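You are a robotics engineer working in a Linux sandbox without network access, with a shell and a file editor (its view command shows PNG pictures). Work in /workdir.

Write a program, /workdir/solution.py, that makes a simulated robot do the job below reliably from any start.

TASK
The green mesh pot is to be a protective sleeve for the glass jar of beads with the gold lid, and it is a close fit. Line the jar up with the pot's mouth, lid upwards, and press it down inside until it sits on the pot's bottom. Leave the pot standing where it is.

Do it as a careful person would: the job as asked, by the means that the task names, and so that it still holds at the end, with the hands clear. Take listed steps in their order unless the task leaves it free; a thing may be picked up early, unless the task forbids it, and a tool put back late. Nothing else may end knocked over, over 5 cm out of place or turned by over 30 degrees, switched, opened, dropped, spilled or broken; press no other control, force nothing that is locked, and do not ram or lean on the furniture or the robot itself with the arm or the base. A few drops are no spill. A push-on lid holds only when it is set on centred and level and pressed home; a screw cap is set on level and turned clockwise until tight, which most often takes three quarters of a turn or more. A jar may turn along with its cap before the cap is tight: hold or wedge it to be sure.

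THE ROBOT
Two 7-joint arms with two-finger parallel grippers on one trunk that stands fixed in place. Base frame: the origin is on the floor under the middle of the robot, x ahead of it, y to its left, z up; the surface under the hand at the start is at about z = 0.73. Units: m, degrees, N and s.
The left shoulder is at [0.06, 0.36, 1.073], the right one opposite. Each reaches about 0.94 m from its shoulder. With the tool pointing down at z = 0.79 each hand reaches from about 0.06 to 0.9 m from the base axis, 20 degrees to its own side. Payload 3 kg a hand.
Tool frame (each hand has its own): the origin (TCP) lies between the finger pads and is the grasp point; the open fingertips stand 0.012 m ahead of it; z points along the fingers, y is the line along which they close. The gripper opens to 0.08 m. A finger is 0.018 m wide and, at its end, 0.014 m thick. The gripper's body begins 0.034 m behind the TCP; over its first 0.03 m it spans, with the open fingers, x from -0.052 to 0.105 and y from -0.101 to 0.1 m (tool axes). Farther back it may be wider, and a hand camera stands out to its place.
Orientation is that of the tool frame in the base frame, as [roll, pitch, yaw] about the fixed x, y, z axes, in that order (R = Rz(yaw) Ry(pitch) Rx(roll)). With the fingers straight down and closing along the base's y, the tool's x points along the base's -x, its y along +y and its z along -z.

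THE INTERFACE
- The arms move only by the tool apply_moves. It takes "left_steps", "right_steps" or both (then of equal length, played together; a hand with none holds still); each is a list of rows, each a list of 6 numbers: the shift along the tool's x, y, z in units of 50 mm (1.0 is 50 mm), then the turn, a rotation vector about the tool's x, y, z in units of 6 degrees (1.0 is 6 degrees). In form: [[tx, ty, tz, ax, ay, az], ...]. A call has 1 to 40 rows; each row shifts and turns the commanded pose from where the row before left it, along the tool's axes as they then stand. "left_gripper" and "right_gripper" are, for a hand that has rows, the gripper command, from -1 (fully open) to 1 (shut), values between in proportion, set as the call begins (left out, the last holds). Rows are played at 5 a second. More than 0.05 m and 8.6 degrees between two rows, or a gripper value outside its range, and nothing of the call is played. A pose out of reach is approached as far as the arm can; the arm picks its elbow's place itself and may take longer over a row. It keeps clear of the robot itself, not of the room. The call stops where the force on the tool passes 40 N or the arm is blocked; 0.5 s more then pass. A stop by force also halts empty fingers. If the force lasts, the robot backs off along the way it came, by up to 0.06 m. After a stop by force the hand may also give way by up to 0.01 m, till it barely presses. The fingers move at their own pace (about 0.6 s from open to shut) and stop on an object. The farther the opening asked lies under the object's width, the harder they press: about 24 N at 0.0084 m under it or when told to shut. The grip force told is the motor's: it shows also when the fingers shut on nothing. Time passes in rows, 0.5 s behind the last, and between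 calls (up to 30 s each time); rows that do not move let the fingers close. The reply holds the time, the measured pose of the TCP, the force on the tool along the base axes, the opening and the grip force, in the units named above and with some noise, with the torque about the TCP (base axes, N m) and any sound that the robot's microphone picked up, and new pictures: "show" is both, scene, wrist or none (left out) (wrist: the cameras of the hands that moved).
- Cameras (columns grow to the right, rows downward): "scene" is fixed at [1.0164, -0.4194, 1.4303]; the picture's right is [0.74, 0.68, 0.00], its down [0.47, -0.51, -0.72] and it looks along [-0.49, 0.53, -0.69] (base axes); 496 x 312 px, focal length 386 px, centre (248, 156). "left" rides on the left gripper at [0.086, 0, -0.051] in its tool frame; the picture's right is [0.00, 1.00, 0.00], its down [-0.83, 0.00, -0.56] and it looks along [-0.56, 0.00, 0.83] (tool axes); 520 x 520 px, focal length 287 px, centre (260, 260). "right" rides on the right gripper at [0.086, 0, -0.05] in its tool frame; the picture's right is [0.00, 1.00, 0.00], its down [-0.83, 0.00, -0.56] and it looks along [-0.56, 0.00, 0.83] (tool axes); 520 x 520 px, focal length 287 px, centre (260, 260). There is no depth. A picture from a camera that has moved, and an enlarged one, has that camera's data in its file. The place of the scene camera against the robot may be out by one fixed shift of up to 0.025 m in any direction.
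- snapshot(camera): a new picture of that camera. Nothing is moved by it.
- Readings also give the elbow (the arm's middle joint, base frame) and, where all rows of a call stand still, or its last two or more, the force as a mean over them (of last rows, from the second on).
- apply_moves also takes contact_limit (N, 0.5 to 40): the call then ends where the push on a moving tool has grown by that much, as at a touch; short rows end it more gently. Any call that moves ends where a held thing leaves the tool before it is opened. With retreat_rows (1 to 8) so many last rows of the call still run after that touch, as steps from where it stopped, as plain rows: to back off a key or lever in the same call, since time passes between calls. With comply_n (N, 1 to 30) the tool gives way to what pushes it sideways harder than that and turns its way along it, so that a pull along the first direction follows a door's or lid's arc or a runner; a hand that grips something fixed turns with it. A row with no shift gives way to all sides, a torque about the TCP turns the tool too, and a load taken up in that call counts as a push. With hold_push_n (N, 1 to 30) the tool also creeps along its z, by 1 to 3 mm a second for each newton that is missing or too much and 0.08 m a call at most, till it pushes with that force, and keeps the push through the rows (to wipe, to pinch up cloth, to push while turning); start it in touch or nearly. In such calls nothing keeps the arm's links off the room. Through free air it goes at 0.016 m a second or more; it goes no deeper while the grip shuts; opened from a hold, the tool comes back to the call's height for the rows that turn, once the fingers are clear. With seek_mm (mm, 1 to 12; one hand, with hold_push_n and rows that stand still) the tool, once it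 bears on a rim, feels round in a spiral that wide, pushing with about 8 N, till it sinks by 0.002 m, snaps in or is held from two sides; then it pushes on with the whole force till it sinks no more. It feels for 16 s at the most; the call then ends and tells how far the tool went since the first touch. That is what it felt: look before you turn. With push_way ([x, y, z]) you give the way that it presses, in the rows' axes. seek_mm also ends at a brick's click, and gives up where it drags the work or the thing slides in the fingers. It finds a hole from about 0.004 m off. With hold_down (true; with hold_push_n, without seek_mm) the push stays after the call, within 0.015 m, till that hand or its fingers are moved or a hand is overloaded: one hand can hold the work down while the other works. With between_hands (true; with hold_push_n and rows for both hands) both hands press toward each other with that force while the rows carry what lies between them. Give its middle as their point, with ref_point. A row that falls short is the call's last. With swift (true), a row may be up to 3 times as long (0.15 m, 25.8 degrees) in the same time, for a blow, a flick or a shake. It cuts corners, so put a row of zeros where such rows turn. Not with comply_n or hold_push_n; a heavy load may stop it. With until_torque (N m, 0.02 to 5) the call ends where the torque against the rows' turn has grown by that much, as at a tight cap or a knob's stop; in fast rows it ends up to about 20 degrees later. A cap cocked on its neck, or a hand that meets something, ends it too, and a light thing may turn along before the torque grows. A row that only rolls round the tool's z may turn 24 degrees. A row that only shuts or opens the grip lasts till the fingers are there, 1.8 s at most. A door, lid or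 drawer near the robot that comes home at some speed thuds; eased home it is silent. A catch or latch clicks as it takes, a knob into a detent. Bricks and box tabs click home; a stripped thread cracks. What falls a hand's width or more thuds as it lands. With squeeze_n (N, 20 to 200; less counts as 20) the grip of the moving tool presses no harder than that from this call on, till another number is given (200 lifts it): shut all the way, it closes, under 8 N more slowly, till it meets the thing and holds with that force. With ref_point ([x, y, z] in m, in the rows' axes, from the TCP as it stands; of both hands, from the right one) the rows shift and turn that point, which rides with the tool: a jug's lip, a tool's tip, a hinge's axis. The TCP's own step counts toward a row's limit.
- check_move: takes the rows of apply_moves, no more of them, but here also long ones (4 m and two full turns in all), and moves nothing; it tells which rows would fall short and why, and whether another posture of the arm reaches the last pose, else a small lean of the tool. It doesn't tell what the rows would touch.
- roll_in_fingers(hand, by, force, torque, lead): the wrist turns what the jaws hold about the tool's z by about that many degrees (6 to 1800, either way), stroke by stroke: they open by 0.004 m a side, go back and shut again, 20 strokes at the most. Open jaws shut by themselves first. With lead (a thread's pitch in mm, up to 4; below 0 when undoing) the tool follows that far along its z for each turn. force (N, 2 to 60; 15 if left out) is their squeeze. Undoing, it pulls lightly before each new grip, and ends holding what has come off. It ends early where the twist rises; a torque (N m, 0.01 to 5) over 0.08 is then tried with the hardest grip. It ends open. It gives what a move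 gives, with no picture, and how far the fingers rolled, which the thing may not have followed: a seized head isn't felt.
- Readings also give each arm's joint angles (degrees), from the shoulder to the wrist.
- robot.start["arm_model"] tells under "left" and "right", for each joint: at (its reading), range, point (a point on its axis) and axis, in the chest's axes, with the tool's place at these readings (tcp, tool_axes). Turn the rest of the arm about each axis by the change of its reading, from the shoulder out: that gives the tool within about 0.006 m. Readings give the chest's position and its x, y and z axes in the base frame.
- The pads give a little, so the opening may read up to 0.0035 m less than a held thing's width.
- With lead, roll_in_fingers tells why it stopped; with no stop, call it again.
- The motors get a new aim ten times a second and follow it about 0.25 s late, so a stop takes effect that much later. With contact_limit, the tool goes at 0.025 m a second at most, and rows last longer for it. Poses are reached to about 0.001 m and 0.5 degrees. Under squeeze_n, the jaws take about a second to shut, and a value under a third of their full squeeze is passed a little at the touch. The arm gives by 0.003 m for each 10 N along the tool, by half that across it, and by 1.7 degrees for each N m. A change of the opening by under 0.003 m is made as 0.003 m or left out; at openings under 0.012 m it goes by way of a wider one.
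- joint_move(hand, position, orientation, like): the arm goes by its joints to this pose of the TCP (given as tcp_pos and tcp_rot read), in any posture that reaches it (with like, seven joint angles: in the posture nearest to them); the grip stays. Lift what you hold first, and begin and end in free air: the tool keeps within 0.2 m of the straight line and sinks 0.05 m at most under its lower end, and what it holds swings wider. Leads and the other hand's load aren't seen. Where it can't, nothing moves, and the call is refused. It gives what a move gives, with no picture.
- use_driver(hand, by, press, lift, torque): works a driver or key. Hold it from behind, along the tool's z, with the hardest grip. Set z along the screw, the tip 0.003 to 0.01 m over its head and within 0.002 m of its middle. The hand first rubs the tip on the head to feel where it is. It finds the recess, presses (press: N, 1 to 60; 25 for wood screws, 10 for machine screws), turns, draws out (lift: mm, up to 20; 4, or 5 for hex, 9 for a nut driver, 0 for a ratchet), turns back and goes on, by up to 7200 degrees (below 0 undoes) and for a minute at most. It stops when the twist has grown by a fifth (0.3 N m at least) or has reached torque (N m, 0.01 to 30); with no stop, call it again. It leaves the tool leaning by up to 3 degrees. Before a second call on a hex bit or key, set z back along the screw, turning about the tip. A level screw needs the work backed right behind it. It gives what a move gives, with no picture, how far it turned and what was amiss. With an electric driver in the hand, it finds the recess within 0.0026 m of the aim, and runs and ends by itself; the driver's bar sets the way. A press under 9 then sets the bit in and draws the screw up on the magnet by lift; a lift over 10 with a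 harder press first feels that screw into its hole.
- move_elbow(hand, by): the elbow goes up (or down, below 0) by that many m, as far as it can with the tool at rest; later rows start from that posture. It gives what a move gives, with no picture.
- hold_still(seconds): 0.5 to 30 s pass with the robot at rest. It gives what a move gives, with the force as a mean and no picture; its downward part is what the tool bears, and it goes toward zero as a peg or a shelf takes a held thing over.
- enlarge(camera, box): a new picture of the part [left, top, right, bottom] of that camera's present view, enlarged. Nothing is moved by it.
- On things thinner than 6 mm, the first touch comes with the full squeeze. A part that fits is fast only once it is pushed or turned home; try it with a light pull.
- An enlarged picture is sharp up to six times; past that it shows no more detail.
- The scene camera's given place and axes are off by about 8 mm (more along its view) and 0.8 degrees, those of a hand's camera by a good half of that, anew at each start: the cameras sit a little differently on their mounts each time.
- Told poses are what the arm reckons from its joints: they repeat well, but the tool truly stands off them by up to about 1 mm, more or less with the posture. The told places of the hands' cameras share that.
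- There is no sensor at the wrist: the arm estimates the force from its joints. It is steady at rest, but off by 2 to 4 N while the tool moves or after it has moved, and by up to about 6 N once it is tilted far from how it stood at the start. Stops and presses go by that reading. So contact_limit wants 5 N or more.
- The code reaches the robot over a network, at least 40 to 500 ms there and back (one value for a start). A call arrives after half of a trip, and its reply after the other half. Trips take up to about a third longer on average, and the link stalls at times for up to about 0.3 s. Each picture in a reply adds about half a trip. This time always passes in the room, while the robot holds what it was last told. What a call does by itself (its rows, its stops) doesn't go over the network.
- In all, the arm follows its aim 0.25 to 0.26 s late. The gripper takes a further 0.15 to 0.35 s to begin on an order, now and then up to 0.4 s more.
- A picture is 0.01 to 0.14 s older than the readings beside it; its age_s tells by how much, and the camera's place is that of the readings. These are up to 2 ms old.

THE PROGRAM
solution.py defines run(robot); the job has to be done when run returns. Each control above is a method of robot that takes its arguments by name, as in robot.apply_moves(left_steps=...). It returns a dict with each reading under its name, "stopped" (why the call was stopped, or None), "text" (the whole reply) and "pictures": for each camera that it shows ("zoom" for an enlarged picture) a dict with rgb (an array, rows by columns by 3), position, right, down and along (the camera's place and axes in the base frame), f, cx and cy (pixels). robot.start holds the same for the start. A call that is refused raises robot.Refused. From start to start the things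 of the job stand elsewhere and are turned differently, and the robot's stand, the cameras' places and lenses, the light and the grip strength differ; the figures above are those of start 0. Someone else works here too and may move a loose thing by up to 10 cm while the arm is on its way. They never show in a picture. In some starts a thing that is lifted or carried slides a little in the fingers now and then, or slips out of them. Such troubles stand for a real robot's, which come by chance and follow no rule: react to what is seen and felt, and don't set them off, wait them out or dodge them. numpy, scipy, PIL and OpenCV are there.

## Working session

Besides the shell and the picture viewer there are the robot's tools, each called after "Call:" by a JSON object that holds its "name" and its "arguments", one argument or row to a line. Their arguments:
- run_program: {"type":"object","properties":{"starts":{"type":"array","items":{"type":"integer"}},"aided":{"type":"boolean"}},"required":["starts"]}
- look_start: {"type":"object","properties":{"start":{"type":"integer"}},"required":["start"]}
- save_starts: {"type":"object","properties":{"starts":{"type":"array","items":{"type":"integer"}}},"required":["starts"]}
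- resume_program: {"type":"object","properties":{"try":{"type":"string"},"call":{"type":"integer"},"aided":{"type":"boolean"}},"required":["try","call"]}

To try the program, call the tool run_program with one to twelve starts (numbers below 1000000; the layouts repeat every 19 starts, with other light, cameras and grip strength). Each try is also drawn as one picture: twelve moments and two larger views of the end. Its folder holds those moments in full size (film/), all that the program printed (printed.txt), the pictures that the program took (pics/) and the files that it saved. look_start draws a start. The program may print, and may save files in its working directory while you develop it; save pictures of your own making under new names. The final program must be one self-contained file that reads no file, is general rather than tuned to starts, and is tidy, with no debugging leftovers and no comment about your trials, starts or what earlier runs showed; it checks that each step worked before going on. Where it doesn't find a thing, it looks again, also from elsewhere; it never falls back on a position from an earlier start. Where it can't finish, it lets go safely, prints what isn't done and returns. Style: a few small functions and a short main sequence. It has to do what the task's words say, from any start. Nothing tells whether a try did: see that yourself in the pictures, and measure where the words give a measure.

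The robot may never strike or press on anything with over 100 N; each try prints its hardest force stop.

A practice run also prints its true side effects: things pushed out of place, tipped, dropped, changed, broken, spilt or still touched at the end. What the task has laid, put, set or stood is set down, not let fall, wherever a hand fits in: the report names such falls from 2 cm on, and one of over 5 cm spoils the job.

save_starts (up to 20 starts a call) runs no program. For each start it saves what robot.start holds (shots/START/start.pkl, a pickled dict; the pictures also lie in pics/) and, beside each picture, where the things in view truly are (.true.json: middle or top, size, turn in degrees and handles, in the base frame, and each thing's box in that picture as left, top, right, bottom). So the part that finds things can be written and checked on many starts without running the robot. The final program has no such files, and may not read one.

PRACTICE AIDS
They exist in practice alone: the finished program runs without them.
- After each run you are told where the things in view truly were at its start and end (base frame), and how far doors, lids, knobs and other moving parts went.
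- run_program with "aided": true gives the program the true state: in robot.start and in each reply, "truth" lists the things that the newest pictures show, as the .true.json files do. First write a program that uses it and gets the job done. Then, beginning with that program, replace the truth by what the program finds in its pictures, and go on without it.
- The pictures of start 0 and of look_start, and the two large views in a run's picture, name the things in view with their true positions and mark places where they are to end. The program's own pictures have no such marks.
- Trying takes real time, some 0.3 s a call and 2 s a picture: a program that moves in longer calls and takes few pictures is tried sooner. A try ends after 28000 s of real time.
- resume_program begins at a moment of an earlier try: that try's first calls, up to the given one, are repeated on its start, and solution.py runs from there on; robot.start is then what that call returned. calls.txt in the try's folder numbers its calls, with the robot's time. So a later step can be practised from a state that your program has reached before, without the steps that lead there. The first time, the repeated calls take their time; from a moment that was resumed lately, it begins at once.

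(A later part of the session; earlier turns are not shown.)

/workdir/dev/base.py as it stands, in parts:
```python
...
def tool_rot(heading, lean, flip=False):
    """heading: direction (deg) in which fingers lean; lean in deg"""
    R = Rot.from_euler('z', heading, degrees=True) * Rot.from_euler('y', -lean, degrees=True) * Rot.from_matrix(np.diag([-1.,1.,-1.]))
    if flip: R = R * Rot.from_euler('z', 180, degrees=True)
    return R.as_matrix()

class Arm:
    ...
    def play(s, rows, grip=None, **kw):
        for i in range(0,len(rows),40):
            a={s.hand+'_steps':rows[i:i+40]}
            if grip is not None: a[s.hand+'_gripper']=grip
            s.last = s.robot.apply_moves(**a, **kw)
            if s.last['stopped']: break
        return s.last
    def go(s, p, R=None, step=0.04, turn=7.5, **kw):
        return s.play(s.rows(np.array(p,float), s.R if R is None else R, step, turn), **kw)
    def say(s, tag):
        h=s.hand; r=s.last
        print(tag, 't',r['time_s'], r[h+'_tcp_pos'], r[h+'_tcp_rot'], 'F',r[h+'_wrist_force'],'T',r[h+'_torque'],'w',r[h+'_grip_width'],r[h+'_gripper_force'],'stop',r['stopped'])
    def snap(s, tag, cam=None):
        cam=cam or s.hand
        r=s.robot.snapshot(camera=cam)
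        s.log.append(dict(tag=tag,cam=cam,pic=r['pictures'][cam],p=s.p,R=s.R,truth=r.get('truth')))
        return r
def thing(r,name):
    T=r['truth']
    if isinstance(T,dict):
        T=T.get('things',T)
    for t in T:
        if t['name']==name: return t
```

View /workdir/pics/s.png

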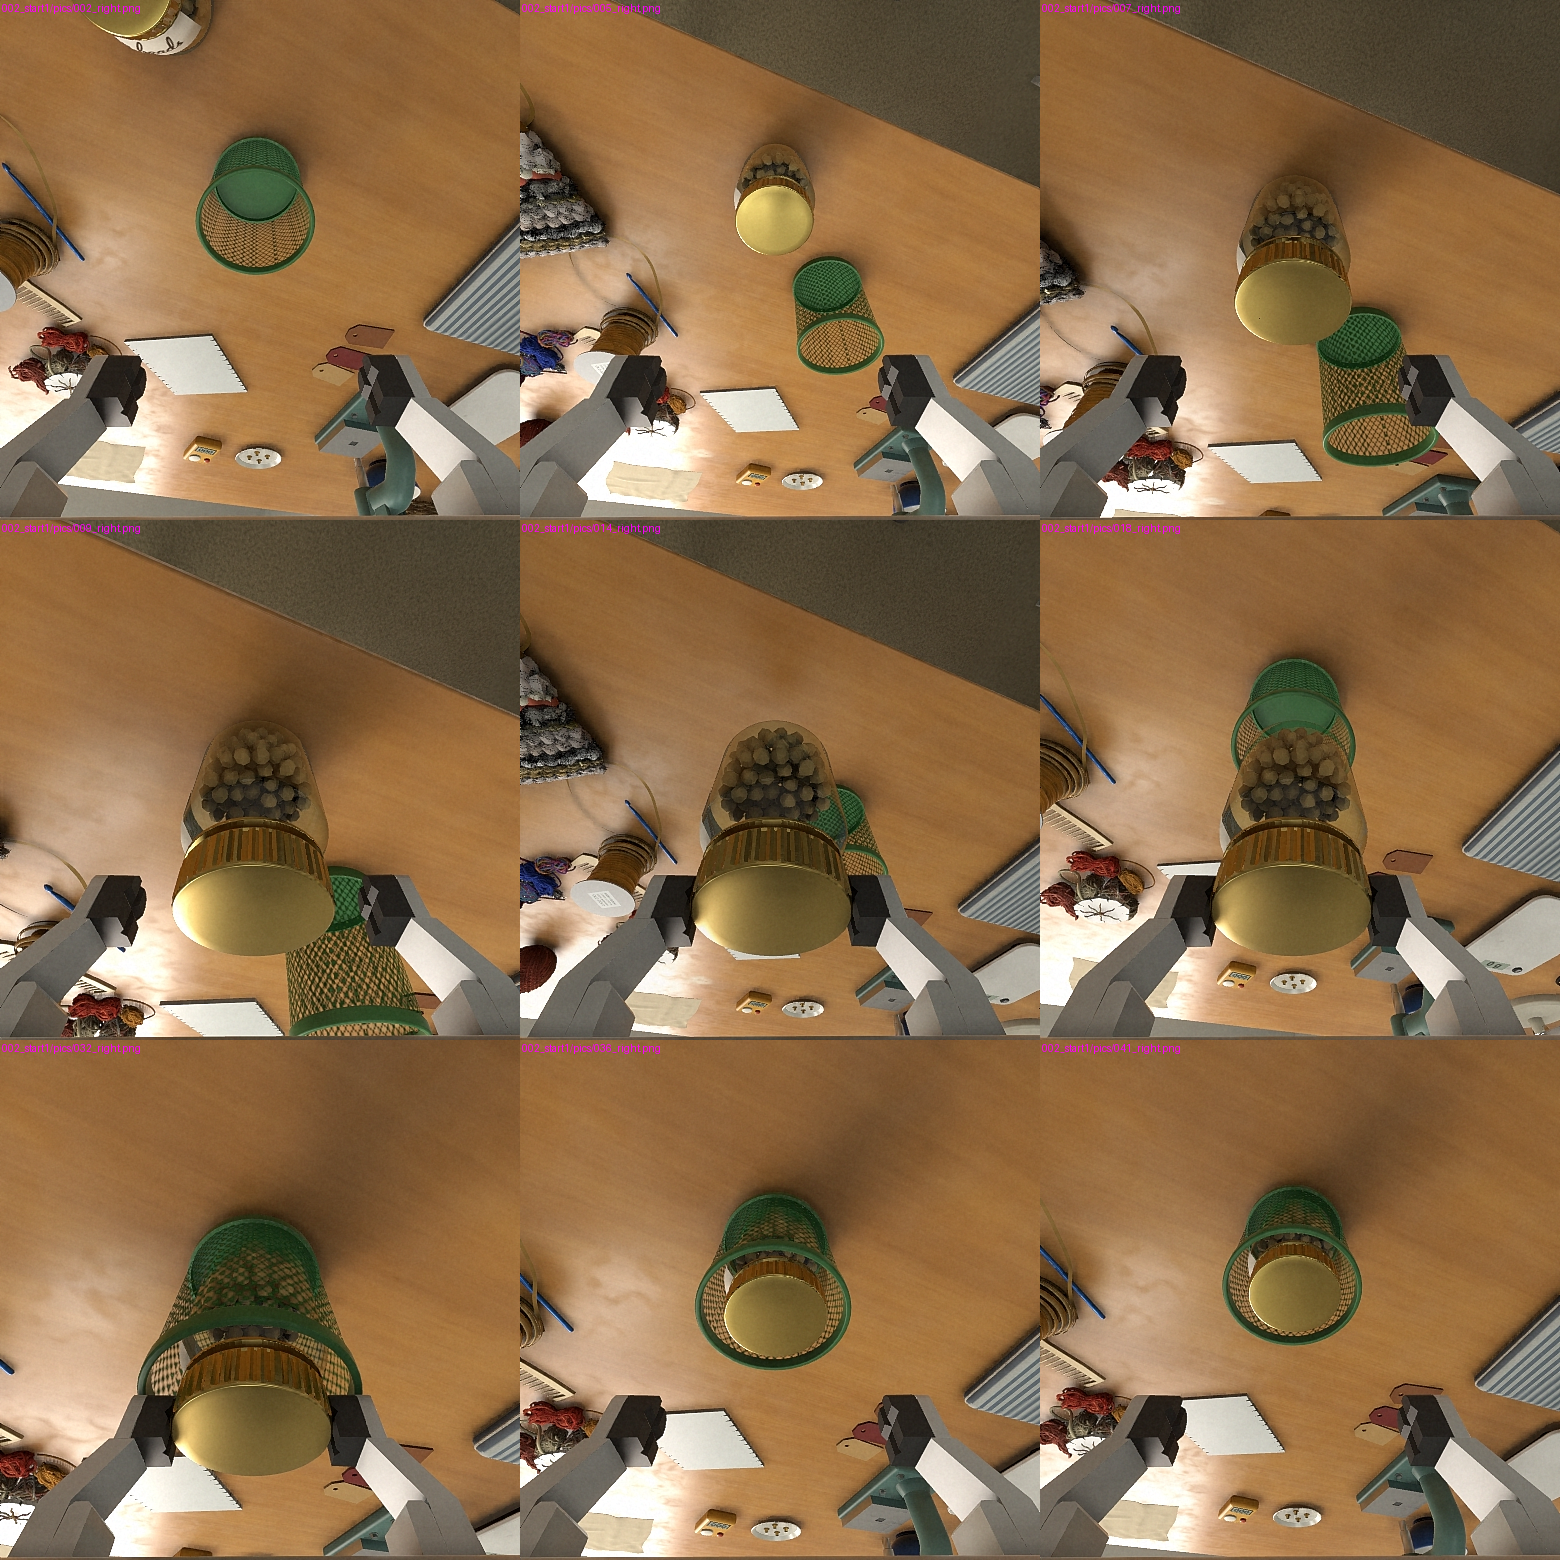

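```bash
cd /workdir; cat > dev/e2.py <<'E'
def run(robot):
    a=Arm(robot,'left')
    sh=np.array([0.06,0.36])
    hd=-21.5
    u=np.array([np.cos(np.radians(hd)),np.sin(np.radians(hd))])
    first=True
    for flip in (False,True):
      for z in (0.826,0.94):
        for lean in (0,10,20,30,40,50,60):
            R=tool_rot(hd,lean,flip)
            p0=np.r_[sh+0.72*u,z]
            rows=a.rows(p0,R,0.2,30)
            n0=len(rows)
            rows+=a.rows(np.r_[sh+0.78*u,z],R,0.2,30,p0,R)
            rows+=a.rows(np.r_[sh+0.93*u,z],R,0.00501,30,np.r_[sh+0.78*u,z],R)
            r=robot.check_move(left_steps=rows[:40])
            if first: print(r); first=False
            print(flip,z,lean,n0,r['text'][:420].replace('\n',' | '))
E
cat dev/base.py dev/e2.py > solution.py
```

```text
(no output)
```

Call:
{"name": "run_program", "arguments": {
  "starts": [3],
  "aided": true
}}

```text
start 3: the program ran to its end; ended at 2 s after 28 calls; force stops 0; side effects: none; picture: runs/003_start3/film.png
truly, at the start (base frame, m): bead jar middle [0.901, 0.029, 0.776], turned -17.0 degrees; hook pot middle [0.686, -0.092, 0.779], turned 31.0 degrees; gold strap end middle [0.67, -0.388, 0.732]; woven pouch middle [0.765, -0.376, 0.748]; gold strap middle [0.784, -0.402, 0.76]; woven pouch middle [0.693, -0.497, 0.747]; gold ribbon middle [0.827, -0.258, 0.731]; crochet hook middle [0.86, -0.217, 0.732], turned -90.0 degrees; ribbon spool middle [0.906, -0.243, 0.765], turned 32.0 degrees
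truly, at the end (base frame, m): bead jar middle [0.901, 0.029, 0.776], turned -17.0 degrees; hook pot middle [0.686, -0.092, 0.779], turned 31.0 degrees; gold strap end middle [0.67, -0.388, 0.732]; woven pouch middle [0.765, -0.376, 0.748]; gold strap middle [0.784, -0.402, 0.76]; woven pouch middle [0.693, -0.497, 0.747]; gold ribbon middle [0.827, -0.258, 0.731]; crochet hook middle [0.86, -0.217, 0.732], turned -90.0 degrees; ribbon spool middle [0.906, -0.243, 0.765], turned 32.0 degrees
 posture reaches the last pose from here)
True 0.826 50 6 left hand would fall short: row 24, 25, 26, 27, 28, 29, 30, 31, 32, 33, 34, 35, 36, 37 (row 24: joint 7 at its end (1 is at the shoulder); short by 0.007 m and 0.0 degrees; no clear posture reaches the last pose from here)
True 0.826 60 6 left hand would fall short: row 30, 31, 32, 33, 34, 35, 36, 37 (row 30: joint 7 at its end (1 is at the shoulder); short by 0.004 m and 0.0 degrees; no clear posture reaches the last pose from here)
True 0.94 0 6 left hand would fall short: row 6, 7, 8, 9, 10, 11, 12, 13, 14, 15, 16, 17, 18, 19, 20, 21, 22, 23, 24, 25, 26, 27, 28, 29, 30, 31, 32, 33, 34, 35, 36, 37 (row 6: joint 7 at its end (1 is at the shoulder); short by 0.045 m and 26.0 degrees; no clear posture reaches the last pose from here)
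True 0.94 10 6 left hand would fall short: row 6, 7, 8, 9, 10, 11, 12, 13, 14, 15, 16, 17, 18, 19, 20, 21, 22, 23, 24, 25, 26, 27, 28, 29, 30, 31, 32, 33, 34, 35, 36, 37 (row 6: joint 7 at its end (1 is at the shoulder); short by 0.04 m and 23.0 degrees; no clear posture reaches the last pose from here)
True 0.94 20 6 left hand would fall short: row 6, 7, 8, 9, 10, 11, 12, 13, 14, 15, 16, 17, 18, 19, 20, 21, 22, 23, 24, 25, 26, 27, 28, 29, 30, 31, 32, 33, 34, 35, 36, 37 (row 6: joint 7 at its end (1 is at the shoulder); short by 0.031 m and 18.0 degrees; no clear posture reaches the last pose from here)
True 0.94 30 6 left hand would fall short: row 6, 7, 8, 9, 10, 11, 12, 13, 14, 15, 16, 17, 18, 19, 20, 21, 22, 23, 24, 25, 26, 27, 28, 29, 30, 31, 32, 33, 34, 35, 36, 37 (row 6: joint 7 at its end (1 is at the shoulder); short by 0.021 m and 12.0 degrees; no clear posture reaches the last pose from here)
True 0.94 40 6 left hand would fall short: row 7, 8, 9, 10, 11, 12, 13, 14, 15, 16, 17, 18, 19, 20, 21, 22, 23, 24, 25, 26, 27, 28, 29, 30, 31, 32, 33, 34, 35, 36, 37 (row 7: joint 7 at its end (1 is at the shoulder); short by 0.058 m and 0.0 degrees; no clear posture reaches the last pose from here)
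True 0.94 50 6 left hand would fall short: row 16, 17, 18, 19, 20, 21, 22, 23, 24, 25, 26, 27, 28, 29, 30, 31, 32, 33, 34, 35, 36, 37 (row 16: joint 6 at its end (1 is at the shoulder); short by 0.005 m and 0.0 degrees; another posture of the arm reaches the last pose)
True 0.94 60 6 left hand would fall short: row 31, 32, 33, 34, 35, 36, 37 (row 31: joint 7 at its end (1 is at the shoulder); short by 0.006 m and 0.0 degrees; another posture of the arm reaches the last pose)
```

```bash
cd /workdir; head -1 runs/003_start3/printed.txt | cut -c1-1200; grep -E "^(False|True)" runs/003_start3/printed.txt | sed -E 's/, [0-9]+(, [0-9]+)+//' | cut -c1-200 | head -16
```

```text
{'stopped': None, 'text': 'left hand would fall short: row 9, 10, 11, 12, 13, 14, 15, 16, 17, 18, 19, 20, 21, 22, 23, 24, 25, 26, 27, 28, 29, 30, 31, 32, 33 (row 9: the arm is stretched; short by 0.004 m and 0.0 degrees; no clear posture reaches the last pose from here)', 'left hand would fall short': 'row 9, 10, 11, 12, 13, 14, 15, 16, 17, 18, 19, 20, 21, 22, 23, 24, 25, 26, 27, 28, 29, 30, 31, 32, 33 (row 9: the arm is stretched; short by 0.004 m and 0.0 degrees; no clear posture reaches the last pose from here)', 'truth': [{'name': 'bead jar', 'centre': [0.901, 0.029, 0.776], 'size': [0.064, 0.064, 0.093], 'yaw': -17.0, 'tilt': 0, 'foot_top_z': [0.73, 0.823]}, {'name': 'hook pot', 'centre': [0.686, -0.092, 0.779], 'size': [0.08, 0.08, 0.098], 'yaw': 31.0, 'tilt': 0, 'foot_top_z': [0.73, 0.828]}, {'name': 'gold strap end', 'centre': [0.67, -0.388, 0.732], 'corners': [[0.743, -0.422, 0.731], [0.669, -0.339, 0.733], [0.63, -0.378, 0.731], [0.679, -0.418, 0.731]], 'top_z': 0.749}, {'name': 'woven pouch', 'centre': [0.765, -0.376, 0.748], 'corners': [[0.85, -0.422, 0.739], [0.774, -0.274, 0.74], [0.68,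 -0.344, 0.749], [0.766, -0.47, 0.753]], 'top_z': 0.773}, {'name': 'gold strap', 'c
False 0.826 0 2 left hand would fall short: row 9 (row 9: the arm is stretched; short by 0.004 m and 0.0 degrees; no clear posture reaches the last pose from here)
False 0.826 10 2 left hand would fall short: row 16 (row 16: the arm is stretched; short by 0.005 m and 0.0 degrees; no clear posture reaches the last pose from here)
False 0.826 20 2 left hand would fall short: row 22 (row 22: the arm is stretched; short by 0.007 m and 0.0 degrees; no clear posture reaches the last pose from here)
False 0.826 30 2 left hand would fall short: row 26 (row 26: the arm is stretched; short by 0.004 m and 0.0 degrees; no clear posture reaches the last pose from here)
False 0.826 40 2 left hand would fall short: row 29 (row 29: the arm is stretched; short by 0.004 m and 0.0 degrees; no clear posture reaches the last pose from here)
False 0.826 50 2 left hand would fall short: row 30 (row 30: the arm is stretched; short by 0.003 m and 0.0 degrees; no clear posture reaches the last pose from here)
False 0.826 60 3 left hand would fall short: row 30 (row 30: joint 2 at its end (1 is at the shoulder); short by 0.005 m and 0.0 degrees; no clear posture reaches the last pose from here)
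False 0.94 0 2 left hand would fall short: row 9 (row 9: the arm is stretched; short by 0.007 m and 0.0 degrees; no clear posture reaches the last pose from here)
False 0.94 10 2 left hand would fall short: row 16 (row 16: the arm is stretched; short by 0.005 m and 0.0 degrees; no clear posture reaches the last pose from here)
False 0.94 20 2 left hand would fall short: row 22 (row 22: the arm is stretched; short by 0.003 m and 0.0 degrees; no clear posture reaches the last pose from here)
False 0.94 30 2 left hand would fall short: row 28 (row 28: the arm is stretched; short by 0.006 m and 0.0 degrees; no clear posture reaches the last pose from here)
False 0.94 40 2 left hand would fall short: row 32, 33 (row 32: the arm is stretched; short by 0.005 m and 0.0 degrees; no clear posture reaches the last pose from here)
False 0.94 50 2 every row is in reach
False 0.94 60 3 every row is in reach
True 0.826 0 6 left hand would fall short: row 6 (row 6: joint 7 at its end (1 is at the shoulder); short by 0.056 m and 25.0 degrees; no clear posture reaches the last pose from here)
True 0.826 10 6 left hand would fall short: row 6 (row 6: joint 7 at its end (1 is at the shoulder); short by 0.047 m and 21.0 degrees; no clear posture reaches the last pose from here)
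```

```bash
cd /workdir; cat > dev/e3.py <<'E'
SH={'left':np.array([0.06,0.36,1.073]),'right':np.array([0.06,-0.36,1.073])}
def wrist_dist(hand,p,lean):
    d=np.asarray(p)-SH[hand]; t=np.radians(lean)
    return np.hypot(np.hypot(d[0],d[1])-0.088*np.cos(t)-0.207*np.sin(t), d[2]+0.207*np.cos(t)-0.088*np.sin(t))
def lean_for(hand,pts):
    for lean in range(0,50,5):
        if max(wrist_dist(hand,p,lean) for p in pts)<0.70: return lean
    return 45+100*(max(wrist_dist(hand,p,45) for p in pts)-0.70)
def head(hand,p):
    d=np.asarray(p)-SH[hand]; return np.degrees(np.arctan2(d[1],d[0]))
def run(robot):
    S={}
    def upd(r,tag):
        for n in ('bead jar','hook pot'):
            t=thing(r,n)
            if t:
                c=np.array(t['centre'])
                if n in S and n=='hook pot' and np.linalg.norm(c-S[n])>0.004: print('!!POT MOVED',tag,r.get('time_s'),S[n],c)
                if n in S and n=='bead jar' and not S.get('held') and np.linalg.norm(c-S[n])>0.004: print('!!JAR MOVED',tag,r.get('time_s'),S[n],c)
                if n=='bead jar' and S.get('held'): print('   jar rel',tag,np.round(c-a.p,4),'tilt',t['tilt'],'w',a.last[a.hand+'_grip_width'])
                S[n]=c
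    upd(robot.start,'start')
    J=lambda z:np.r_[S['bead jar'][:2],z]; P=lambda z:np.r_[S['hook pot'][:2],z]
    cost={h:(lean_for(h,[J(.826),J(.94),P(.84),P(.94)]),max(np.linalg.norm(q-SH[h]) for q in (J(.9),P(.9)))) for h in SH}
    hand=min(cost,key=cost.get); other='left' if hand=='right' else 'right'
    print(cost,hand)
    a=Arm(robot,hand); b=Arm(robot,other); b.log=a.log
    sg=1 if other=='left' else -1
    b.go([0.5,sg*0.40,1.12],tool_rot(-sg*35,0)); a.last=b.last
    upd(b.snap('survey'),'survey')
    def lean(): return min(45,lean_for(hand,[J(.826),J(.94),P(.84),P(.94)]))
    def Rat(p): return tool_rot(head(hand,p),L,True)
    L=lean()
    a.play([[0,0,0,0,0,-3.75]]*7); a.say('rolled'); print(a.last[hand+'_joint angles'])
    upd(a.snap('rolled'),'rolled')
    def see(tag):
        upd(a.snap(tag),tag)
    a.go(P(0.97),Rat(P(0))); a.say('over pot'); print(a.last[hand+'_joint angles']); see('pot')
    upd(a.snap('scene','scene'),'scene')
    for z in (0.95,0.88):
        for k in range(3):
            L=lean(); j=J(z)
            a.go(j,Rat(j)); a.say('over jar'); see('jar')
            if np.linalg.norm(j-J(z))<0.003: break
    print(a.last[hand+'_joint angles'])
    a.go(J(0.826),step=0.02,R=Rat(J(0))); a.say('at jar'); print(a.last[hand+'_joint angles']); see('atjar')
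    a.play([[0]*6],grip=1); a.say('shut'); S['held']=True; see('held')
    j=J(0.94)
    a.go(j,Rat(j),step=0.02); a.say('lift'); see('held')
    for k in range(3):
        p=P(0.94)
        a.go(p,Rat(p),step=0.02); a.say('over pot'); see('heldpot')
        if np.linalg.norm(p-P(0.94))<0.003: break
    if a.last[hand+'_grip_width']<0.04:
        print('!!LOST',a.last['text']); upd(a.snap('scene','scene'),'scene')
    else:
        a.go(P(0.835),Rat(p),step=0.005,contact_limit=10); a.say('down'); see('in')
        a.play([[0]*6],grip=-0.7); a.say('open'); S['held']=False
        a.go(P(0.93),Rat(p)); see('after')
    pickle.dump(a.log,open('log.pkl','wb'))
E
cat dev/base.py dev/e3.py > solution.py
```

```text
(no output)
```

Call:
{"name": "run_program", "arguments": {
  "starts": [0,3,8,14,2,4],
  "aided": true
}}

```text
start 0: the program ran to its end; ended at 16 s after 20 calls; force stops 0; side effects: none; picture: runs/004_start0/film.png
truly, at the start (base frame, m): bead jar middle [0.778, 0.176, 0.776], turned 168.0 degrees; hook pot middle [0.768, -0.121, 0.779], turned -142.0 degrees; lid middle [0.778, 0.176, 0.819], turned 168.0 degrees; woven pouch middle [0.715, -0.376, 0.748]; gold strap middle [0.734, -0.402, 0.76]; gold strap end middle [0.62, -0.388, 0.732]; gold ribbon middle [0.777, -0.258, 0.731]; ribbon spool middle [0.856, -0.243, 0.765], turned 32.0 degrees; pressing board middle [0.675, 0.44, 0.741], turned -90.0 degrees; crochet hook middle [0.81, -0.216, 0.732], turned -90.0 degrees; woven pouch middle [0.643, -0.497, 0.747]
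truly, at the end (base frame, m): bead jar middle [0.778, 0.176, 0.776], turned 168.0 degrees; hook pot middle [0.768, -0.121, 0.779], turned -142.0 degrees; lid middle [0.778, 0.176, 0.819], turned 168.0 degrees; pressing board middle [0.675, 0.44, 0.741], turned -90.0 degrees; gold strap end middle [0.62, -0.388, 0.732]; woven pouch middle [0.643, -0.497, 0.747]; leather tag middle [0.855, 0.194, 0.731], turned -82.0 degrees; gold strap middle [0.734, -0.402, 0.76]; woven pouch middle [0.715, -0.376, 0.748]
{'left': (25, np.float64(0.8732433795912797)), 'right': (np.float64(45.64334085541922), np.float64(0.9125508205026173))} left
rolled t 7.2 [0.5273, 0.2145, 1.0415] [179.9, 0.0, -26.6] F [0.0, -0.2, 0.3] T [0.0, 0.12, -0.22] w 0.08 0.0 stop None
[-89.7, -98.8, 62.8, 124.9, 81.4, 117.3, 118.9]
over pot t 8.3 [0.5291, 0.212, 1.0423] [179.9, 0.0, -27.1] F [-0.1, -0.1, -0.1] T [-0.1, 0.01, -0.15] w 0.08 0.0 stop None
[-89.8, -98.5, 62.9, 124.4, 81.5, 117.2, 118.7]
over jar t 9.5 [0.537, 0.2134, 1.0391] [179.9, -0.9, -27.6] F [0.0, -0.4, 0.5] T [-0.05, 0.09, -0.01] w 0.08 0.0 stop None
over jar t 10.5 [0.5419, 0.2136, 1.0357] [179.7, -1.4, -27.6] F [0.4, 0.3, -0.4] T [-0.17, 0.07, -0.03] w 0.08 0.0 stop None
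[-90.6, -98.1, 64.2, 123.9, 83.6, 115.4, 118.6]
at jar t 11.6 [0.5489, 0.2145, 1.029] [-180.0, -2.0, -27.6] F [0.5, 0.1, -0.1] T [0.03, 0.2, -0.12] w 0.08 0.0 stop None
[-90.8, -98.3, 65.2, 123.7, 84.9, 114.2, 118.9]
shut t 13.5 [0.5488, 0.2144, 1.0291] [-179.9, -2.1, -27.6] F [0.4, 0.1, 0.0] T [0.04, 0.19, -0.12] w 0.0 16.5 stop None
   jar rel held [ 0.2292 -0.0384 -0.2531] tilt 0 w 0.0
lift t 14.5 [0.5534, 0.2148, 1.0281] [179.9, -2.5, -27.6] F [-0.3, 0.2, -0.8] T [0.0, -0.03, -0.03] w 0.0 16.9 stop None
   jar rel held [ 0.2246 -0.0388 -0.2521] tilt 0 w 0.0
over pot t 15.6 [0.558, 0.21, 1.0258] [179.7, -3.0, -28.6] F [0.5, 1.4, -1.0] T [-0.29, 0.05, -0.07] w 0.0 16.5 stop None
   jar rel heldpot [ 0.22   -0.034  -0.2498] tilt 0 w 0.0
!!LOST time_s: 15.6
left_tcp_pos: [0.558, 0.21, 1.0258]
left_tcp_rot: [179.7, -3.0, -28.6]
left_wrist_force: [0.5, 1.4, -1.0]
left_torque: [-0.29, 0.05, -0.07]
left_grip_width: 0.0
left_gripper_force: 16.5
left_joint angles: [-91.6, -98.7, 65.5, 122.8, 87.0, 114.1, 118.7]
left_elbow: [0.144, 0.0448, 1.0588]
left hand out of reach, approached as far as the arm can: row 1 (row 1: joint 2, 7 at its end (1 is at the shoulder); short by 0.012 m and 1.0 degrees)
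right_tcp_pos: [0.5012, -0.3994, 1.1201]
right_tcp_rot: [179.7, 0.1, -144.9]
right_wrist_force: [0.1, -1.1, -0.9]
right_torque: [0.17, -0.02, 0.16]
right_grip_width: 0.08
right_gripper_force: 0.0
right_joint angles: [1.0, -20.2, -5.7, 132.6, -1.8, 67.6, -38.7]
right_elbow: [0.028, -0.369, 1.3981]
left joints allow a turn about the tool's z of: [330.0, 0.0]
chest position: [0.0001, 0.0002, 1.0729]
chest axes: [[1.0, 0.0, -0.0001], [0.0, 1.0, 0.0], [0.0001, 0.0, 1.0]]
   jar rel scene [ 0.22   -0.034  -0.2498] tilt 0 w 0.0

start 3: the program ran to its end; ended at 14 s after 20 calls; force stops 0; side effects: none; picture: runs/004_start3/film.png
truly, at the start (base frame, m): bead jar middle [0.901, 0.029, 0.776], turned -17.0 degrees; hook pot middle [0.686, -0.092, 0.779], turned 31.0 degrees; gold strap end middle [0.67, -0.388, 0.732]; woven pouch middle [0.765, -0.376, 0.748]; gold strap middle [0.784, -0.402, 0.76]; woven pouch middle [0.693, -0.497, 0.747]; gold ribbon middle [0.827, -0.258, 0.731]; crochet hook middle [0.86, -0.217, 0.732], turned -90.0 degrees; ribbon spool middle [0.906, -0.243, 0.765], turned 32.0 degrees
truly, at the end (base frame, m): bead jar middle [0.901, 0.029, 0.776], turned -17.0 degrees; hook pot middle [0.686, -0.092, 0.779], turned 31.0 degrees; gold strap end middle [0.67, -0.388, 0.732]; woven pouch middle [0.693, -0.497, 0.747]; pressing board middle [0.725, 0.44, 0.741], turned -90.0 degrees
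{'left': (np.float64(46.401670687960475), np.float64(0.9202016083446062)), 'right': (np.float64(48.62484196269832), np.float64(0.9426192232285526))} left
rolled t 5.8 [0.503, 0.21, 1.0705] [-180.0, 0.1, -25.8] F [2.1, -1.2, 0.9] T [0.23, 0.28, 0.06] w 0.0802 0.1 stop None
[-88.4, -98.7, 58.5, 125.9, 77.7, 120.5, 118.9]
over pot t 6.8 [0.5045, 0.2075, 1.0696] [179.8, -0.3, -26.3] F [2.0, 0.3, 1.4] T [0.01, 0.36, -0.01] w 0.0802 0.0 stop None
[-88.2, -98.5, 58.7, 125.9, 78.3, 120.3, 118.9]
over jar t 7.9 [0.5119, 0.2058, 1.0675] [179.8, -1.4, -26.8] F [0.2, 0.2, 1.7] T [0.04, 0.09, 0.07] w 0.0802 0.1 stop None
over jar t 8.9 [0.52, 0.2046, 1.0645] [179.5, -1.9, -27.3] F [1.0, -0.3, 1.2] T [0.12, 0.25, -0.03] w 0.0802 0.2 stop None
[-88.9, -97.9, 60.0, 125.0, 80.8, 118.5, 119.0]
at jar t 9.8 [0.5267, 0.2037, 1.0591] [179.5, -3.0, -27.8] F [1.0, -0.5, 1.1] T [0.27, 0.32, 0.11] w 0.0802 0.1 stop None
[-89.4, -98.7, 60.5, 125.1, 83.0, 118.1, 118.9]
shut t 11.6 [0.5266, 0.2037, 1.0592] [179.5, -3.0, -27.8] F [0.9, -0.5, 1.2] T [0.28, 0.29, 0.11] w 0.0 29.1 stop None
   jar rel held [ 0.3744 -0.1747 -0.2832] tilt 0 w 0.0
lift t 12.5 [0.5355, 0.2018, 1.0567] [179.4, -3.9, -28.7] F [0.9, -1.0, 1.8] T [0.24, 0.24, -0.05] w 0.0 29.3 stop None
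   jar rel held [ 0.3655 -0.1728 -0.2807] tilt 0 w 0.0
over pot t 13.4 [0.5373, 0.1987, 1.0557] [179.6, -4.4, -29.1] F [1.2, -0.8, 1.0] T [0.12, 0.26, -0.06] w 0.0 28.8 stop None
   jar rel heldpot [ 0.3637 -0.1697 -0.2797] tilt 0 w 0.0
!!LOST time_s: 13.4
left_tcp_pos: [0.5373, 0.1987, 1.0557]
left_tcp_rot: [179.6, -4.4, -29.1]
left_wrist_force: [1.2, -0.8, 1.0]
left_torque: [0.12, 0.26, -0.06]
left_grip_width: 0.0
left_gripper_force: 28.8
left_joint angles: [-89.5, -98.4, 61.5, 124.5, 84.9, 116.5, 118.7]
left_elbow: [0.1302, 0.041, 1.0661]
left hand out of reach, approached as far as the arm can: row 1 (row 1: joint 2, 7 at its end (1 is at the shoulder); short by 0.016 m and 2.0 degrees)
right_tcp_pos: [0.5, -0.3995, 1.1195]
right_tcp_rot: [179.7, 0.1, -144.8]
right_wrist_force: [0.2, 0.9, 0.8]
right_torque: [-0.09, -0.01, 0.07]
right_grip_width: 0.0802
right_gripper_force: 0.0
right_joint angles: [1.6, -20.4, -6.2, 132.8, -2.1, 67.6, -38.6]
right_elbow: [0.0271, -0.3701, 1.398]
left joints allow a turn about the tool's z of: [330.0, 0.0]
chest position: [0.0001, -0.0002, 1.0729]
chest axes: [[1.0, 0.0, -0.0001], [0.0, 1.0, 0.0001], [0.0001, -0.0001, 1.0]]
   jar rel scene [ 0.3637 -0.1697 -0.2797] tilt 0 w 0.0

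start 8: the program ran to its end; ended at 19 s after 20 calls; force stops 0; side effects: none; picture: runs/004_start8/film.png
truly, at the start (base frame, m): bead jar middle [0.897, 0.155, 0.776], turned -112.0 degrees; hook pot middle [0.646, 0.095, 0.779], turned 18.0 degrees; gold strap end middle [0.67, -0.338, 0.732]; pressing board middle [0.725, 0.49, 0.741], turned -90.0 degrees
truly, at the end (base frame, m): bead jar middle [0.897, 0.155, 0.776], turned -112.0 degrees; hook pot middle [0.646, 0.095, 0.779], turned 18.0 degrees; lid middle [0.897, 0.155, 0.819], turned -112.0 degrees; pressing board middle [0.725, 0.49, 0.741], turned -90.0 degrees; woven pouch middle [0.693, -0.447, 0.747]; gold strap end middle [0.67, -0.338, 0.732]; leather tag middle [0.905, 0.244, 0.731], turned -82.0 degrees
{'left': (30, np.float64(0.8789328757078096)), 'right': (np.float64(54.109566760049645), np.float64(0.9978592085058894))} left
rolled t 6.9 [0.551, 0.2905, 1.0878] [-180.0, 0.1, -22.3] F [-0.8, -0.4, 1.1] T [-0.13, -0.28, 0.12] w 0.08 0.0 stop None
[-92.9, -77.2, 66.2, 120.6, 66.3, 103.2, 118.8]
over pot t 8.6 [0.569, 0.2544, 1.0656] [179.9, -5.5, -23.3] F [0.6, 0.7, 1.0] T [-0.14, -0.11, 0.11] w 0.08 0.1 stop None
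[-99.1, -98.8, 60.1, 121.7, 87.1, 117.5, 118.6]
over jar t 10.4 [0.5712, 0.2533, 1.066] [-179.9, -6.2, -23.3] F [0.3, 1.0, 1.3] T [-0.27, -0.26, -0.14] w 0.08 0.1 stop None
over jar t 11.8 [0.5784, 0.2528, 1.0615] [-179.9, -6.1, -23.8] F [0.6, 1.0, 1.1] T [-0.4, -0.06, 0.01] w 0.08 0.1 stop None
[-99.4, -98.6, 61.0, 120.9, 88.3, 116.3, 118.9]
at jar t 13.2 [0.5856, 0.2527, 1.0558] [-179.7, -7.1, -24.3] F [-0.2, 0.9, 1.2] T [-0.27, -0.11, 0.14] w 0.08 0.0 stop None
[-99.5, -98.7, 61.9, 120.9, 89.8, 115.0, 118.8]
shut t 15.4 [0.5854, 0.2527, 1.0558] [-179.7, -7.1, -24.3] F [-0.3, 0.9, 1.2] T [-0.28, -0.13, 0.13] w 0.0 18.5 stop None
   jar rel held [ 0.3116 -0.0977 -0.2798] tilt 0 w 0.0
lift t 16.9 [0.5887, 0.2523, 1.0543] [-179.7, -7.1, -24.3] F [0.0, 0.6, 0.7] T [-0.21, -0.25, 0.16] w 0.0 18.8 stop None
   jar rel held [ 0.3083 -0.0973 -0.2783] tilt 0 w 0.0
over pot t 18.3 [0.5907, 0.2473, 1.0489] [-179.8, -8.6, -25.2] F [0.1, 1.3, 1.0] T [-0.28, -0.17, -0.01] w 0.0 18.5 stop None
   jar rel heldpot [ 0.3063 -0.0923 -0.2729] tilt 0 w 0.0
!!LOST time_s: 18.3
left_tcp_pos: [0.5907, 0.2473, 1.0489]
left_tcp_rot: [-179.8, -8.6, -25.2]
left_wrist_force: [0.1, 1.3, 1.0]
left_torque: [-0.28, -0.17, -0.01]
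left_grip_width: 0.0
left_gripper_force: 18.5
left_joint angles: [-98.6, -98.9, 63.1, 121.5, 91.8, 113.4, 118.8]
left_elbow: [0.1799, 0.0572, 1.0609]
left hand out of reach, approached as far as the arm can: row 1 (row 1: joint 2, 7 at its end (1 is at the shoulder); short by 0.011 m and 1.0 degrees)
right_tcp_pos: [0.5, -0.3998, 1.1199]
right_tcp_rot: [-179.9, 0.1, -144.8]
right_wrist_force: [-0.5, -0.7, -0.2]
right_torque: [0.2, -0.03, -0.05]
right_grip_width: 0.08
right_gripper_force: 0.0
right_joint angles: [9.0, -21.0, -12.8, 132.9, -5.0, 67.5, -36.2]
right_elbow: [0.025, -0.3841, 1.397]
left joints allow a turn about the tool's z of: [320.0, 0.0]
chest position: [-0.0001, -0.0, 1.073]
chest axes: [[1.0, 0.0, 0.0001], [0.0, 1.0, 0.0001], [-0.0001, -0.0001, 1.0]]
   jar rel scene [ 0.3063 -0.0923 -0.2729] tilt 0 w 0.0

start 14: the program ran to its end; ended at 34 s after 24 calls; force stops 0; side effects: none; picture: runs/004_start14/film.png
truly, at the start (base frame, m): bead jar middle [0.805, 0.145, 0.776], turned -130.0 degrees; hook pot middle [0.843, -0.101, 0.779], turned -135.0 degrees; lid middle [0.805, 0.145, 0.819], turned -130.0 degrees; pressing board middle [0.725, 0.44, 0.741], turned -90.0 degrees; gold strap end middle [0.67, -0.388, 0.732]
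truly, at the end (base frame, m): bead jar middle [0.844, -0.1, 0.78], turned -144.0 degrees; hook pot middle [0.843, -0.1, 0.779], turned -135.0 degrees; lid middle [0.844, -0.1, 0.823], turned -144.0 degrees; crochet hook middle [0.86, -0.217, 0.732], turned -90.0 degrees; ribbon spool middle [0.906, -0.243, 0.765], turned 32.0 degrees; gold ribbon middle [0.827, -0.258, 0.731]; weaving comb middle [0.976, -0.248, 0.732], turned -90.0 degrees; yarn strand middle [1.056, -0.14, 0.731]; rust-red yarn hank middle [1.044, -0.2, 0.739]; small card loom middle [1.054, -0.024, 0.732], turned -90.0 degrees; mustard-yellow yarn hank middle [1.07, -0.152, 0.737], turned -90.0 degrees; flecked grey yarn hank middle [1.09, -0.17, 0.743], turned -90.0 degrees; rainbow yarn hank middle [0.957, -0.334, 0.737], turned -90.0 degrees; oatmeal yarn hank middle [1.096, -0.205, 0.743], turned -90.0 degrees; beige-yarn braiding disc middle [1.117, -0.181, 0.759], turned -90.0 degrees; woven pouch middle [0.765, -0.376, 0.748]
truly, parts that move: eyelet press ram slides from 0 (shut) to 22 (open) mm: -0 at the start, -0 to -0 on the way, -0 at the end; eyelet press lever turns from 0 (shut) to 40 (open) degrees: -0 at the start, -0 to -0 on the way, -0 at the end
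{'left': (np.float64(46.56854577860841), np.float64(0.9249535123453502)), 'right': (np.float64(46.03511324939758), np.float64(0.9165036824803271))} right
rolled t 5.2 [0.5024, -0.2358, 1.0982] [179.9, -0.1, -22.3] F [-0.3, 1.8, 0.8] T [-0.25, 0.06, -0.01] w 0.08 0.0 stop None
[24.8, -16.5, -8.4, 132.3, -2.9, 64.0, -139.8]
over pot t 8.7 [0.8434, -0.1022, 0.9703] [-179.9, -45.0, 18.2] F [-0.9, -0.2, 2.1] T [-0.04, 0.31, -0.03] w 0.08 0.0 stop None
[15.4, 42.8, 2.5, 89.0, -8.5, 3.3, -173.3]
over jar t 11.8 [0.8056, 0.1447, 0.9514] [-179.9, -45.0, 33.6] F [-0.9, -1.1, 0.2] T [-0.11, 0.23, -0.31] w 0.08 0.2 stop None
over jar t 13.4 [0.8049, 0.1455, 0.8793] [-179.6, -45.1, 34.0] F [-1.3, 0.3, 2.0] T [-0.2, 0.25, -0.05] w 0.08 0.0 stop None
[31.5, 70.0, 4.1, 53.3, -8.0, 11.8, -175.7]
at jar t 15.3 [0.8052, 0.1451, 0.8267] [179.6, -45.1, 34.5] F [-0.9, 0.4, 1.0] T [-0.19, 0.3, 0.0] w 0.08 0.1 stop None
[31.8, 78.9, 4.0, 44.6, -8.9, 11.6, -175.3]
shut t 17.6 [0.8052, 0.1447, 0.8261] [179.6, -45.0, 34.5] F [-0.7, 0.8, 0.3] T [-0.19, 0.31, -0.04] w 0.0534 31.1 stop None
   jar rel held [-0.0002  0.0003 -0.0501] tilt 0 w 0.0534
lift t 20.3 [0.8055, 0.1445, 0.9394] [-179.7, -45.0, 34.0] F [0.5, 0.8, -1.9] T [0.12, 0.26, -0.18] w 0.0534 30.4 stop None
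   jar rel held [-0.0005  0.0005 -0.0494] tilt 0 w 0.0534
over pot t 24.1 [0.8431, -0.0998, 0.9412] [179.8, -45.0, 18.4] F [-0.8, 1.7, -0.6] T [-0.07, 0.25, -0.07] w 0.0534 31.0 stop None
   jar rel heldpot [-0.0001 -0.0002 -0.0492] tilt 0 w 0.0534
down t 30.1 [0.8435, -0.1009, 0.8428] [179.8, -45.4, 18.4] F [-2.0, 0.1, 1.1] T [-0.1, 0.12, -0.26] w 0.0534 30.4 stop stopped in row 22 (right hand): the force on the tool changed by as much as was asked; the commanded pose now lies on the row's line, as far along as the tool got
   jar rel in [ 0.0005  0.0009 -0.0498] tilt 0 w 0.0534
open t 31.9 [0.8437, -0.1009, 0.8429] [179.8, -45.0, 18.4] F [-1.8, -0.3, 3.4] T [0.02, 0.05, -0.34] w 0.0682 0.1 stop None
!!JAR MOVED after None [ 0.844 -0.1    0.793] [ 0.844 -0.1    0.78 ]

start 2: the program ran to its end; ended at 33 s after 24 calls; force stops 0; side effects: none; picture: runs/004_start2/film.png
truly, at the start (base frame, m): bead jar middle [0.749, 0.053, 0.776], turned -71.0 degrees; hook pot middle [0.796, -0.071, 0.779], turned 107.0 degrees; lid middle [0.749, 0.053, 0.819], turned -71.0 degrees; pressing board middle [0.725, 0.44, 0.741], turned -90.0 degrees; gold strap end middle [0.67, -0.388, 0.732]; woven pouch middle [0.765, -0.376, 0.748]; gold strap middle [0.784, -0.402, 0.76]; woven pouch middle [0.693, -0.497, 0.747]
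truly, at the end (base frame, m): bead jar middle [0.798, -0.071, 0.78], turned -80.0 degrees; hook pot middle [0.797, -0.071, 0.779], turned 107.0 degrees; lid middle [0.798, -0.071, 0.823], turned -80.0 degrees; crochet hook middle [0.86, -0.216, 0.732], turned -90.0 degrees; ribbon spool middle [0.906, -0.243, 0.765], turned 32.0 degrees; gold ribbon middle [0.827, -0.258, 0.731]; weaving comb middle [0.976, -0.248, 0.732], turned -90.0 degrees; small card loom middle [1.054, -0.024, 0.732], turned -90.0 degrees; rust-red yarn hank middle [1.045, -0.2, 0.739]; mustard-yellow yarn hank middle [1.07, -0.151, 0.737], turned -90.0 degrees; leather tag middle [0.905, 0.194, 0.731], turned -82.0 degrees; woven pouch middle [0.765, -0.376, 0.748]; flecked grey yarn hank middle [1.09, -0.17, 0.743], turned -90.0 degrees; leather tag middle [0.957, 0.19, 0.731], turned -91.0 degrees; oatmeal yarn hank middle [1.096, -0.204, 0.743], turned -90.0 degrees; beige-yarn braiding disc middle [1.117, -0.181, 0.759], turned -90.0 degrees
{'left': (25, np.float64(0.8702792655234295)), 'right': (10, np.float64(0.8217171046047417))} right
rolled t 4.7 [0.5466, -0.2488, 1.0958] [179.9, -0.2, -21.8] F [0.4, -1.2, 0.8] T [0.14, 0.0, 0.04] w 0.0799 0.1 stop None
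[17.9, -9.4, -4.7, 125.5, -1.1, 63.8, -144.5]
over pot t 8.5 [0.7976, -0.0742, 0.97] [-179.9, -9.9, 20.8] F [2.9, -0.8, -0.9] T [0.18, 0.24, 0.02] w 0.0799 0.1 stop None
[18.7, 45.6, 3.7, 67.8, -3.0, 56.7, -178.3]
over jar t 11.7 [0.7495, 0.0526, 0.9506] [-179.9, -9.9, 31.0] F [0.5, -2.3, 0.7] T [0.23, 0.13, -0.02] w 0.0799 0.1 stop None
over jar t 13.5 [0.7493, 0.0533, 0.8791] [179.9, -10.3, 30.6] F [3.1, 0.3, -1.7] T [0.06, 0.29, 0.09] w 0.0799 0.1 stop None
[27.7, 55.0, 5.1, 65.0, -5.5, 49.9, -177.1]
at jar t 15.6 [0.7491, 0.0532, 0.8264] [179.9, -10.1, 31.1] F [1.5, -0.4, 1.8] T [0.05, 0.3, 0.09] w 0.0799 0.0 stop None
[27.5, 60.3, 5.4, 63.4, -6.3, 46.4, -177.3]
shut t 18.0 [0.7488, 0.0532, 0.8264] [-179.7, -9.9, 31.0] F [0.8, 2.0, -0.9] T [-0.14, 0.15, 0.04] w 0.0526 35.3 stop None
   jar rel held [ 0.0002 -0.0002 -0.0494] tilt 0 w 0.0526
lift t 20.4 [0.7487, 0.0532, 0.939] [179.9, -9.8, 31.1] F [3.2, 0.1, -0.7] T [0.08, 0.27, 0.04] w 0.0526 34.9 stop None
   jar rel held [ 0.0003 -0.0002 -0.049 ] tilt 0 w 0.0526
over pot t 23.1 [0.7963, -0.0712, 0.9407] [180.0, -10.0, 21.6] F [2.9, 0.2, -1.5] T [-0.03, 0.38, 0.05] w 0.0526 35.3 stop None
   jar rel heldpot [-0.0003  0.0002 -0.0497] tilt 0 w 0.0526
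down t 28.8 [0.7982, -0.0704, 0.8413] [-180.0, -10.3, 21.2] F [0.2, -2.4, 6.8] T [0.04, 0.36, 0.15] w 0.0526 34.6 stop None
   jar rel in [-0.0002  0.0004 -0.0503] tilt 0 w 0.0526
open t 31.3 [0.7983, -0.0703, 0.8418] [-180.0, -10.2, 21.2] F [3.4, -0.7, 0.7] T [0.05, 0.41, 0.15] w 0.0677 0.1 stop None
!!JAR MOVED after None [ 0.798 -0.07   0.791] [ 0.798 -0.071  0.78 ]

start 4: the program ran to its end; ended at 20 s after 20 calls; force stops 0; side effects: none; picture: runs/004_start4/film.png
truly, at the start (base frame, m): bead jar middle [0.692, 0.177, 0.776], turned -104.0 degrees; hook pot middle [0.598, -0.082, 0.779], turned -15.0 degrees; lid middle [0.692, 0.177, 0.819], turned -104.0 degrees; gold strap end middle [0.62, -0.388, 0.732]; woven pouch middle [0.715, -0.376, 0.748]; gold strap middle [0.734, -0.402, 0.76]; gold ribbon middle [0.777, -0.258, 0.731]; woven pouch middle [0.643, -0.497, 0.747]; crochet hook middle [0.81, -0.217, 0.732], turned -90.0 degrees; ribbon spool middle [0.856, -0.243, 0.765], turned 32.0 degrees; pressing board middle [0.675, 0.44, 0.741], turned -90.0 degrees
truly, at the end (base frame, m): bead jar middle [0.692, 0.177, 0.776], turned -104.0 degrees; hook pot middle [0.598, -0.082, 0.779], turned -15.0 degrees; lid middle [0.692, 0.177, 0.819], turned -104.0 degrees; pressing board middle [0.675, 0.44, 0.741], turned -90.0 degrees; gold strap end middle [0.62, -0.388, 0.732]; woven pouch middle [0.643, -0.497, 0.747]; gold strap middle [0.734, -0.402, 0.76]; woven pouch middle [0.715, -0.376, 0.748]; leather tag middle [0.855, 0.194, 0.731], turned -82.0 degrees
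{'left': (0, np.float64(0.7174517405372991)), 'right': (15, np.float64(0.8471847496266678))} left
rolled t 8.3 [0.6165, 0.2803, 1.1085] [-179.7, 0.0, -22.6] F [-1.1, -0.7, -1.0] T [0.23, -0.04, 0.13] w 0.08 0.0 stop None
[63.4, 98.9, -127.9, 104.8, 89.5, 128.6, 118.8]
over pot t 9.8 [0.6162, 0.2788, 1.109] [-179.9, 0.0, -22.6] F [-1.0, -0.2, -0.4] T [0.26, 0.1, 0.13] w 0.08 0.1 stop None
[63.5, 98.7, -127.9, 104.7, 89.5, 128.6, 119.0]
over jar t 11.6 [0.6163, 0.279, 1.1075] [-179.9, 0.0, -22.6] F [-1.8, 0.2, 0.7] T [0.23, 0.01, 0.13] w 0.08 0.0 stop None
over jar t 13.0 [0.6171, 0.278, 1.1065] [-179.9, 0.0, -23.1] F [-1.0, 0.2, 1.0] T [0.28, 0.09, 0.19] w 0.08 0.2 stop None
[63.7, 98.9, -127.6, 104.8, 89.6, 128.3, 118.6]
at jar t 14.4 [0.6169, 0.2787, 1.1049] [-179.9, 0.0, -23.1] F [1.3, 1.5, 0.7] T [0.16, 0.3, 0.22] w 0.08 0.0 stop None
[63.8, 99.0, -127.5, 105.0, 89.7, 128.2, 118.6]
shut t 16.8 [0.6169, 0.2787, 1.1049] [-179.9, 0.0, -23.1] F [1.1, 1.6, 0.9] T [0.17, 0.27, 0.22] w 0.0 27.0 stop None
   jar rel held [ 0.0751 -0.1017 -0.3289] tilt 0 w 0.0
lift t 18.1 [0.6169, 0.2783, 1.104] [-179.9, 0.0, -23.1] F [0.7, -0.1, 1.3] T [0.37, 0.23, 0.2] w 0.0 27.2 stop None
   jar rel held [ 0.0751 -0.1013 -0.328 ] tilt 0 w 0.0
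over pot t 19.5 [0.6161, 0.2765, 1.1028] [-179.8, 0.0, -23.1] F [-0.6, 1.6, 0.8] T [0.15, 0.1, 0.11] w 0.0 27.5 stop None
   jar rel heldpot [ 0.0759 -0.0995 -0.3268] tilt 0 w 0.0
!!LOST time_s: 19.5
left_tcp_pos: [0.6161, 0.2765, 1.1028]
left_tcp_rot: [-179.8, 0.0, -23.1]
left_wrist_force: [-0.6, 1.6, 0.8]
left_torque: [0.15, 0.1, 0.11]
left_grip_width: 0.0
left_gripper_force: 27.5
left_joint angles: [64.2, 99.2, -127.3, 105.3, 89.7, 128.1, 118.8]
left_elbow: [0.2591, 0.1009, 1.0721]
left hand out of reach, approached as far as the arm can: row 1 (row 1: joint 2, 7 at its end (1 is at the shoulder); short by 0.018 m and 1.0 degrees)
right_tcp_pos: [0.5003, -0.3995, 1.1197]
right_tcp_rot: [-179.8, 0.0, -145.0]
right_wrist_force: [0.3, 1.1, -0.8]
right_torque: [-0.1, -0.17, 0.08]
right_grip_width: 0.08
right_gripper_force: 0.1
right_joint angles: [1.7, -20.5, -6.1, 133.0, -2.5, 67.3, -38.1]
right_elbow: [0.0259, -0.3699, 1.3982]
left joints allow a turn about the tool's z of: [330.0, 0.0]
chest position: [-0.0001, 0.0001, 1.0731]
chest axes: [[1.0, 0.0, 0.0], [0.0, 1.0, 0.0], [0.0, 0.0, 1.0]]
   jar rel scene [ 0.0759 -0.0995 -0.3268] tilt 0 w 0.0
```

```bash
cd /workdir; python3 - <<'E'
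s=open('dev/e3.py').read()
s=s.replace("a.play([[0,0,0,0,0,-3.75]]*7)","a.play([[0,0,0,0,0,-3.75*sg]]*7)")
s="import builtins\ndef print(*a):\n    t=' '.join(map(str,a))\n    open('detail.txt','a').write(t+'\\n')\n    if t.startswith('!!') and 'after' not in t: builtins.print(t[:150])\n"+s
open('dev/e3.py','w').write(s)
E
cat dev/base.py dev/e3.py > solution.py
```

```text
(no output)
```

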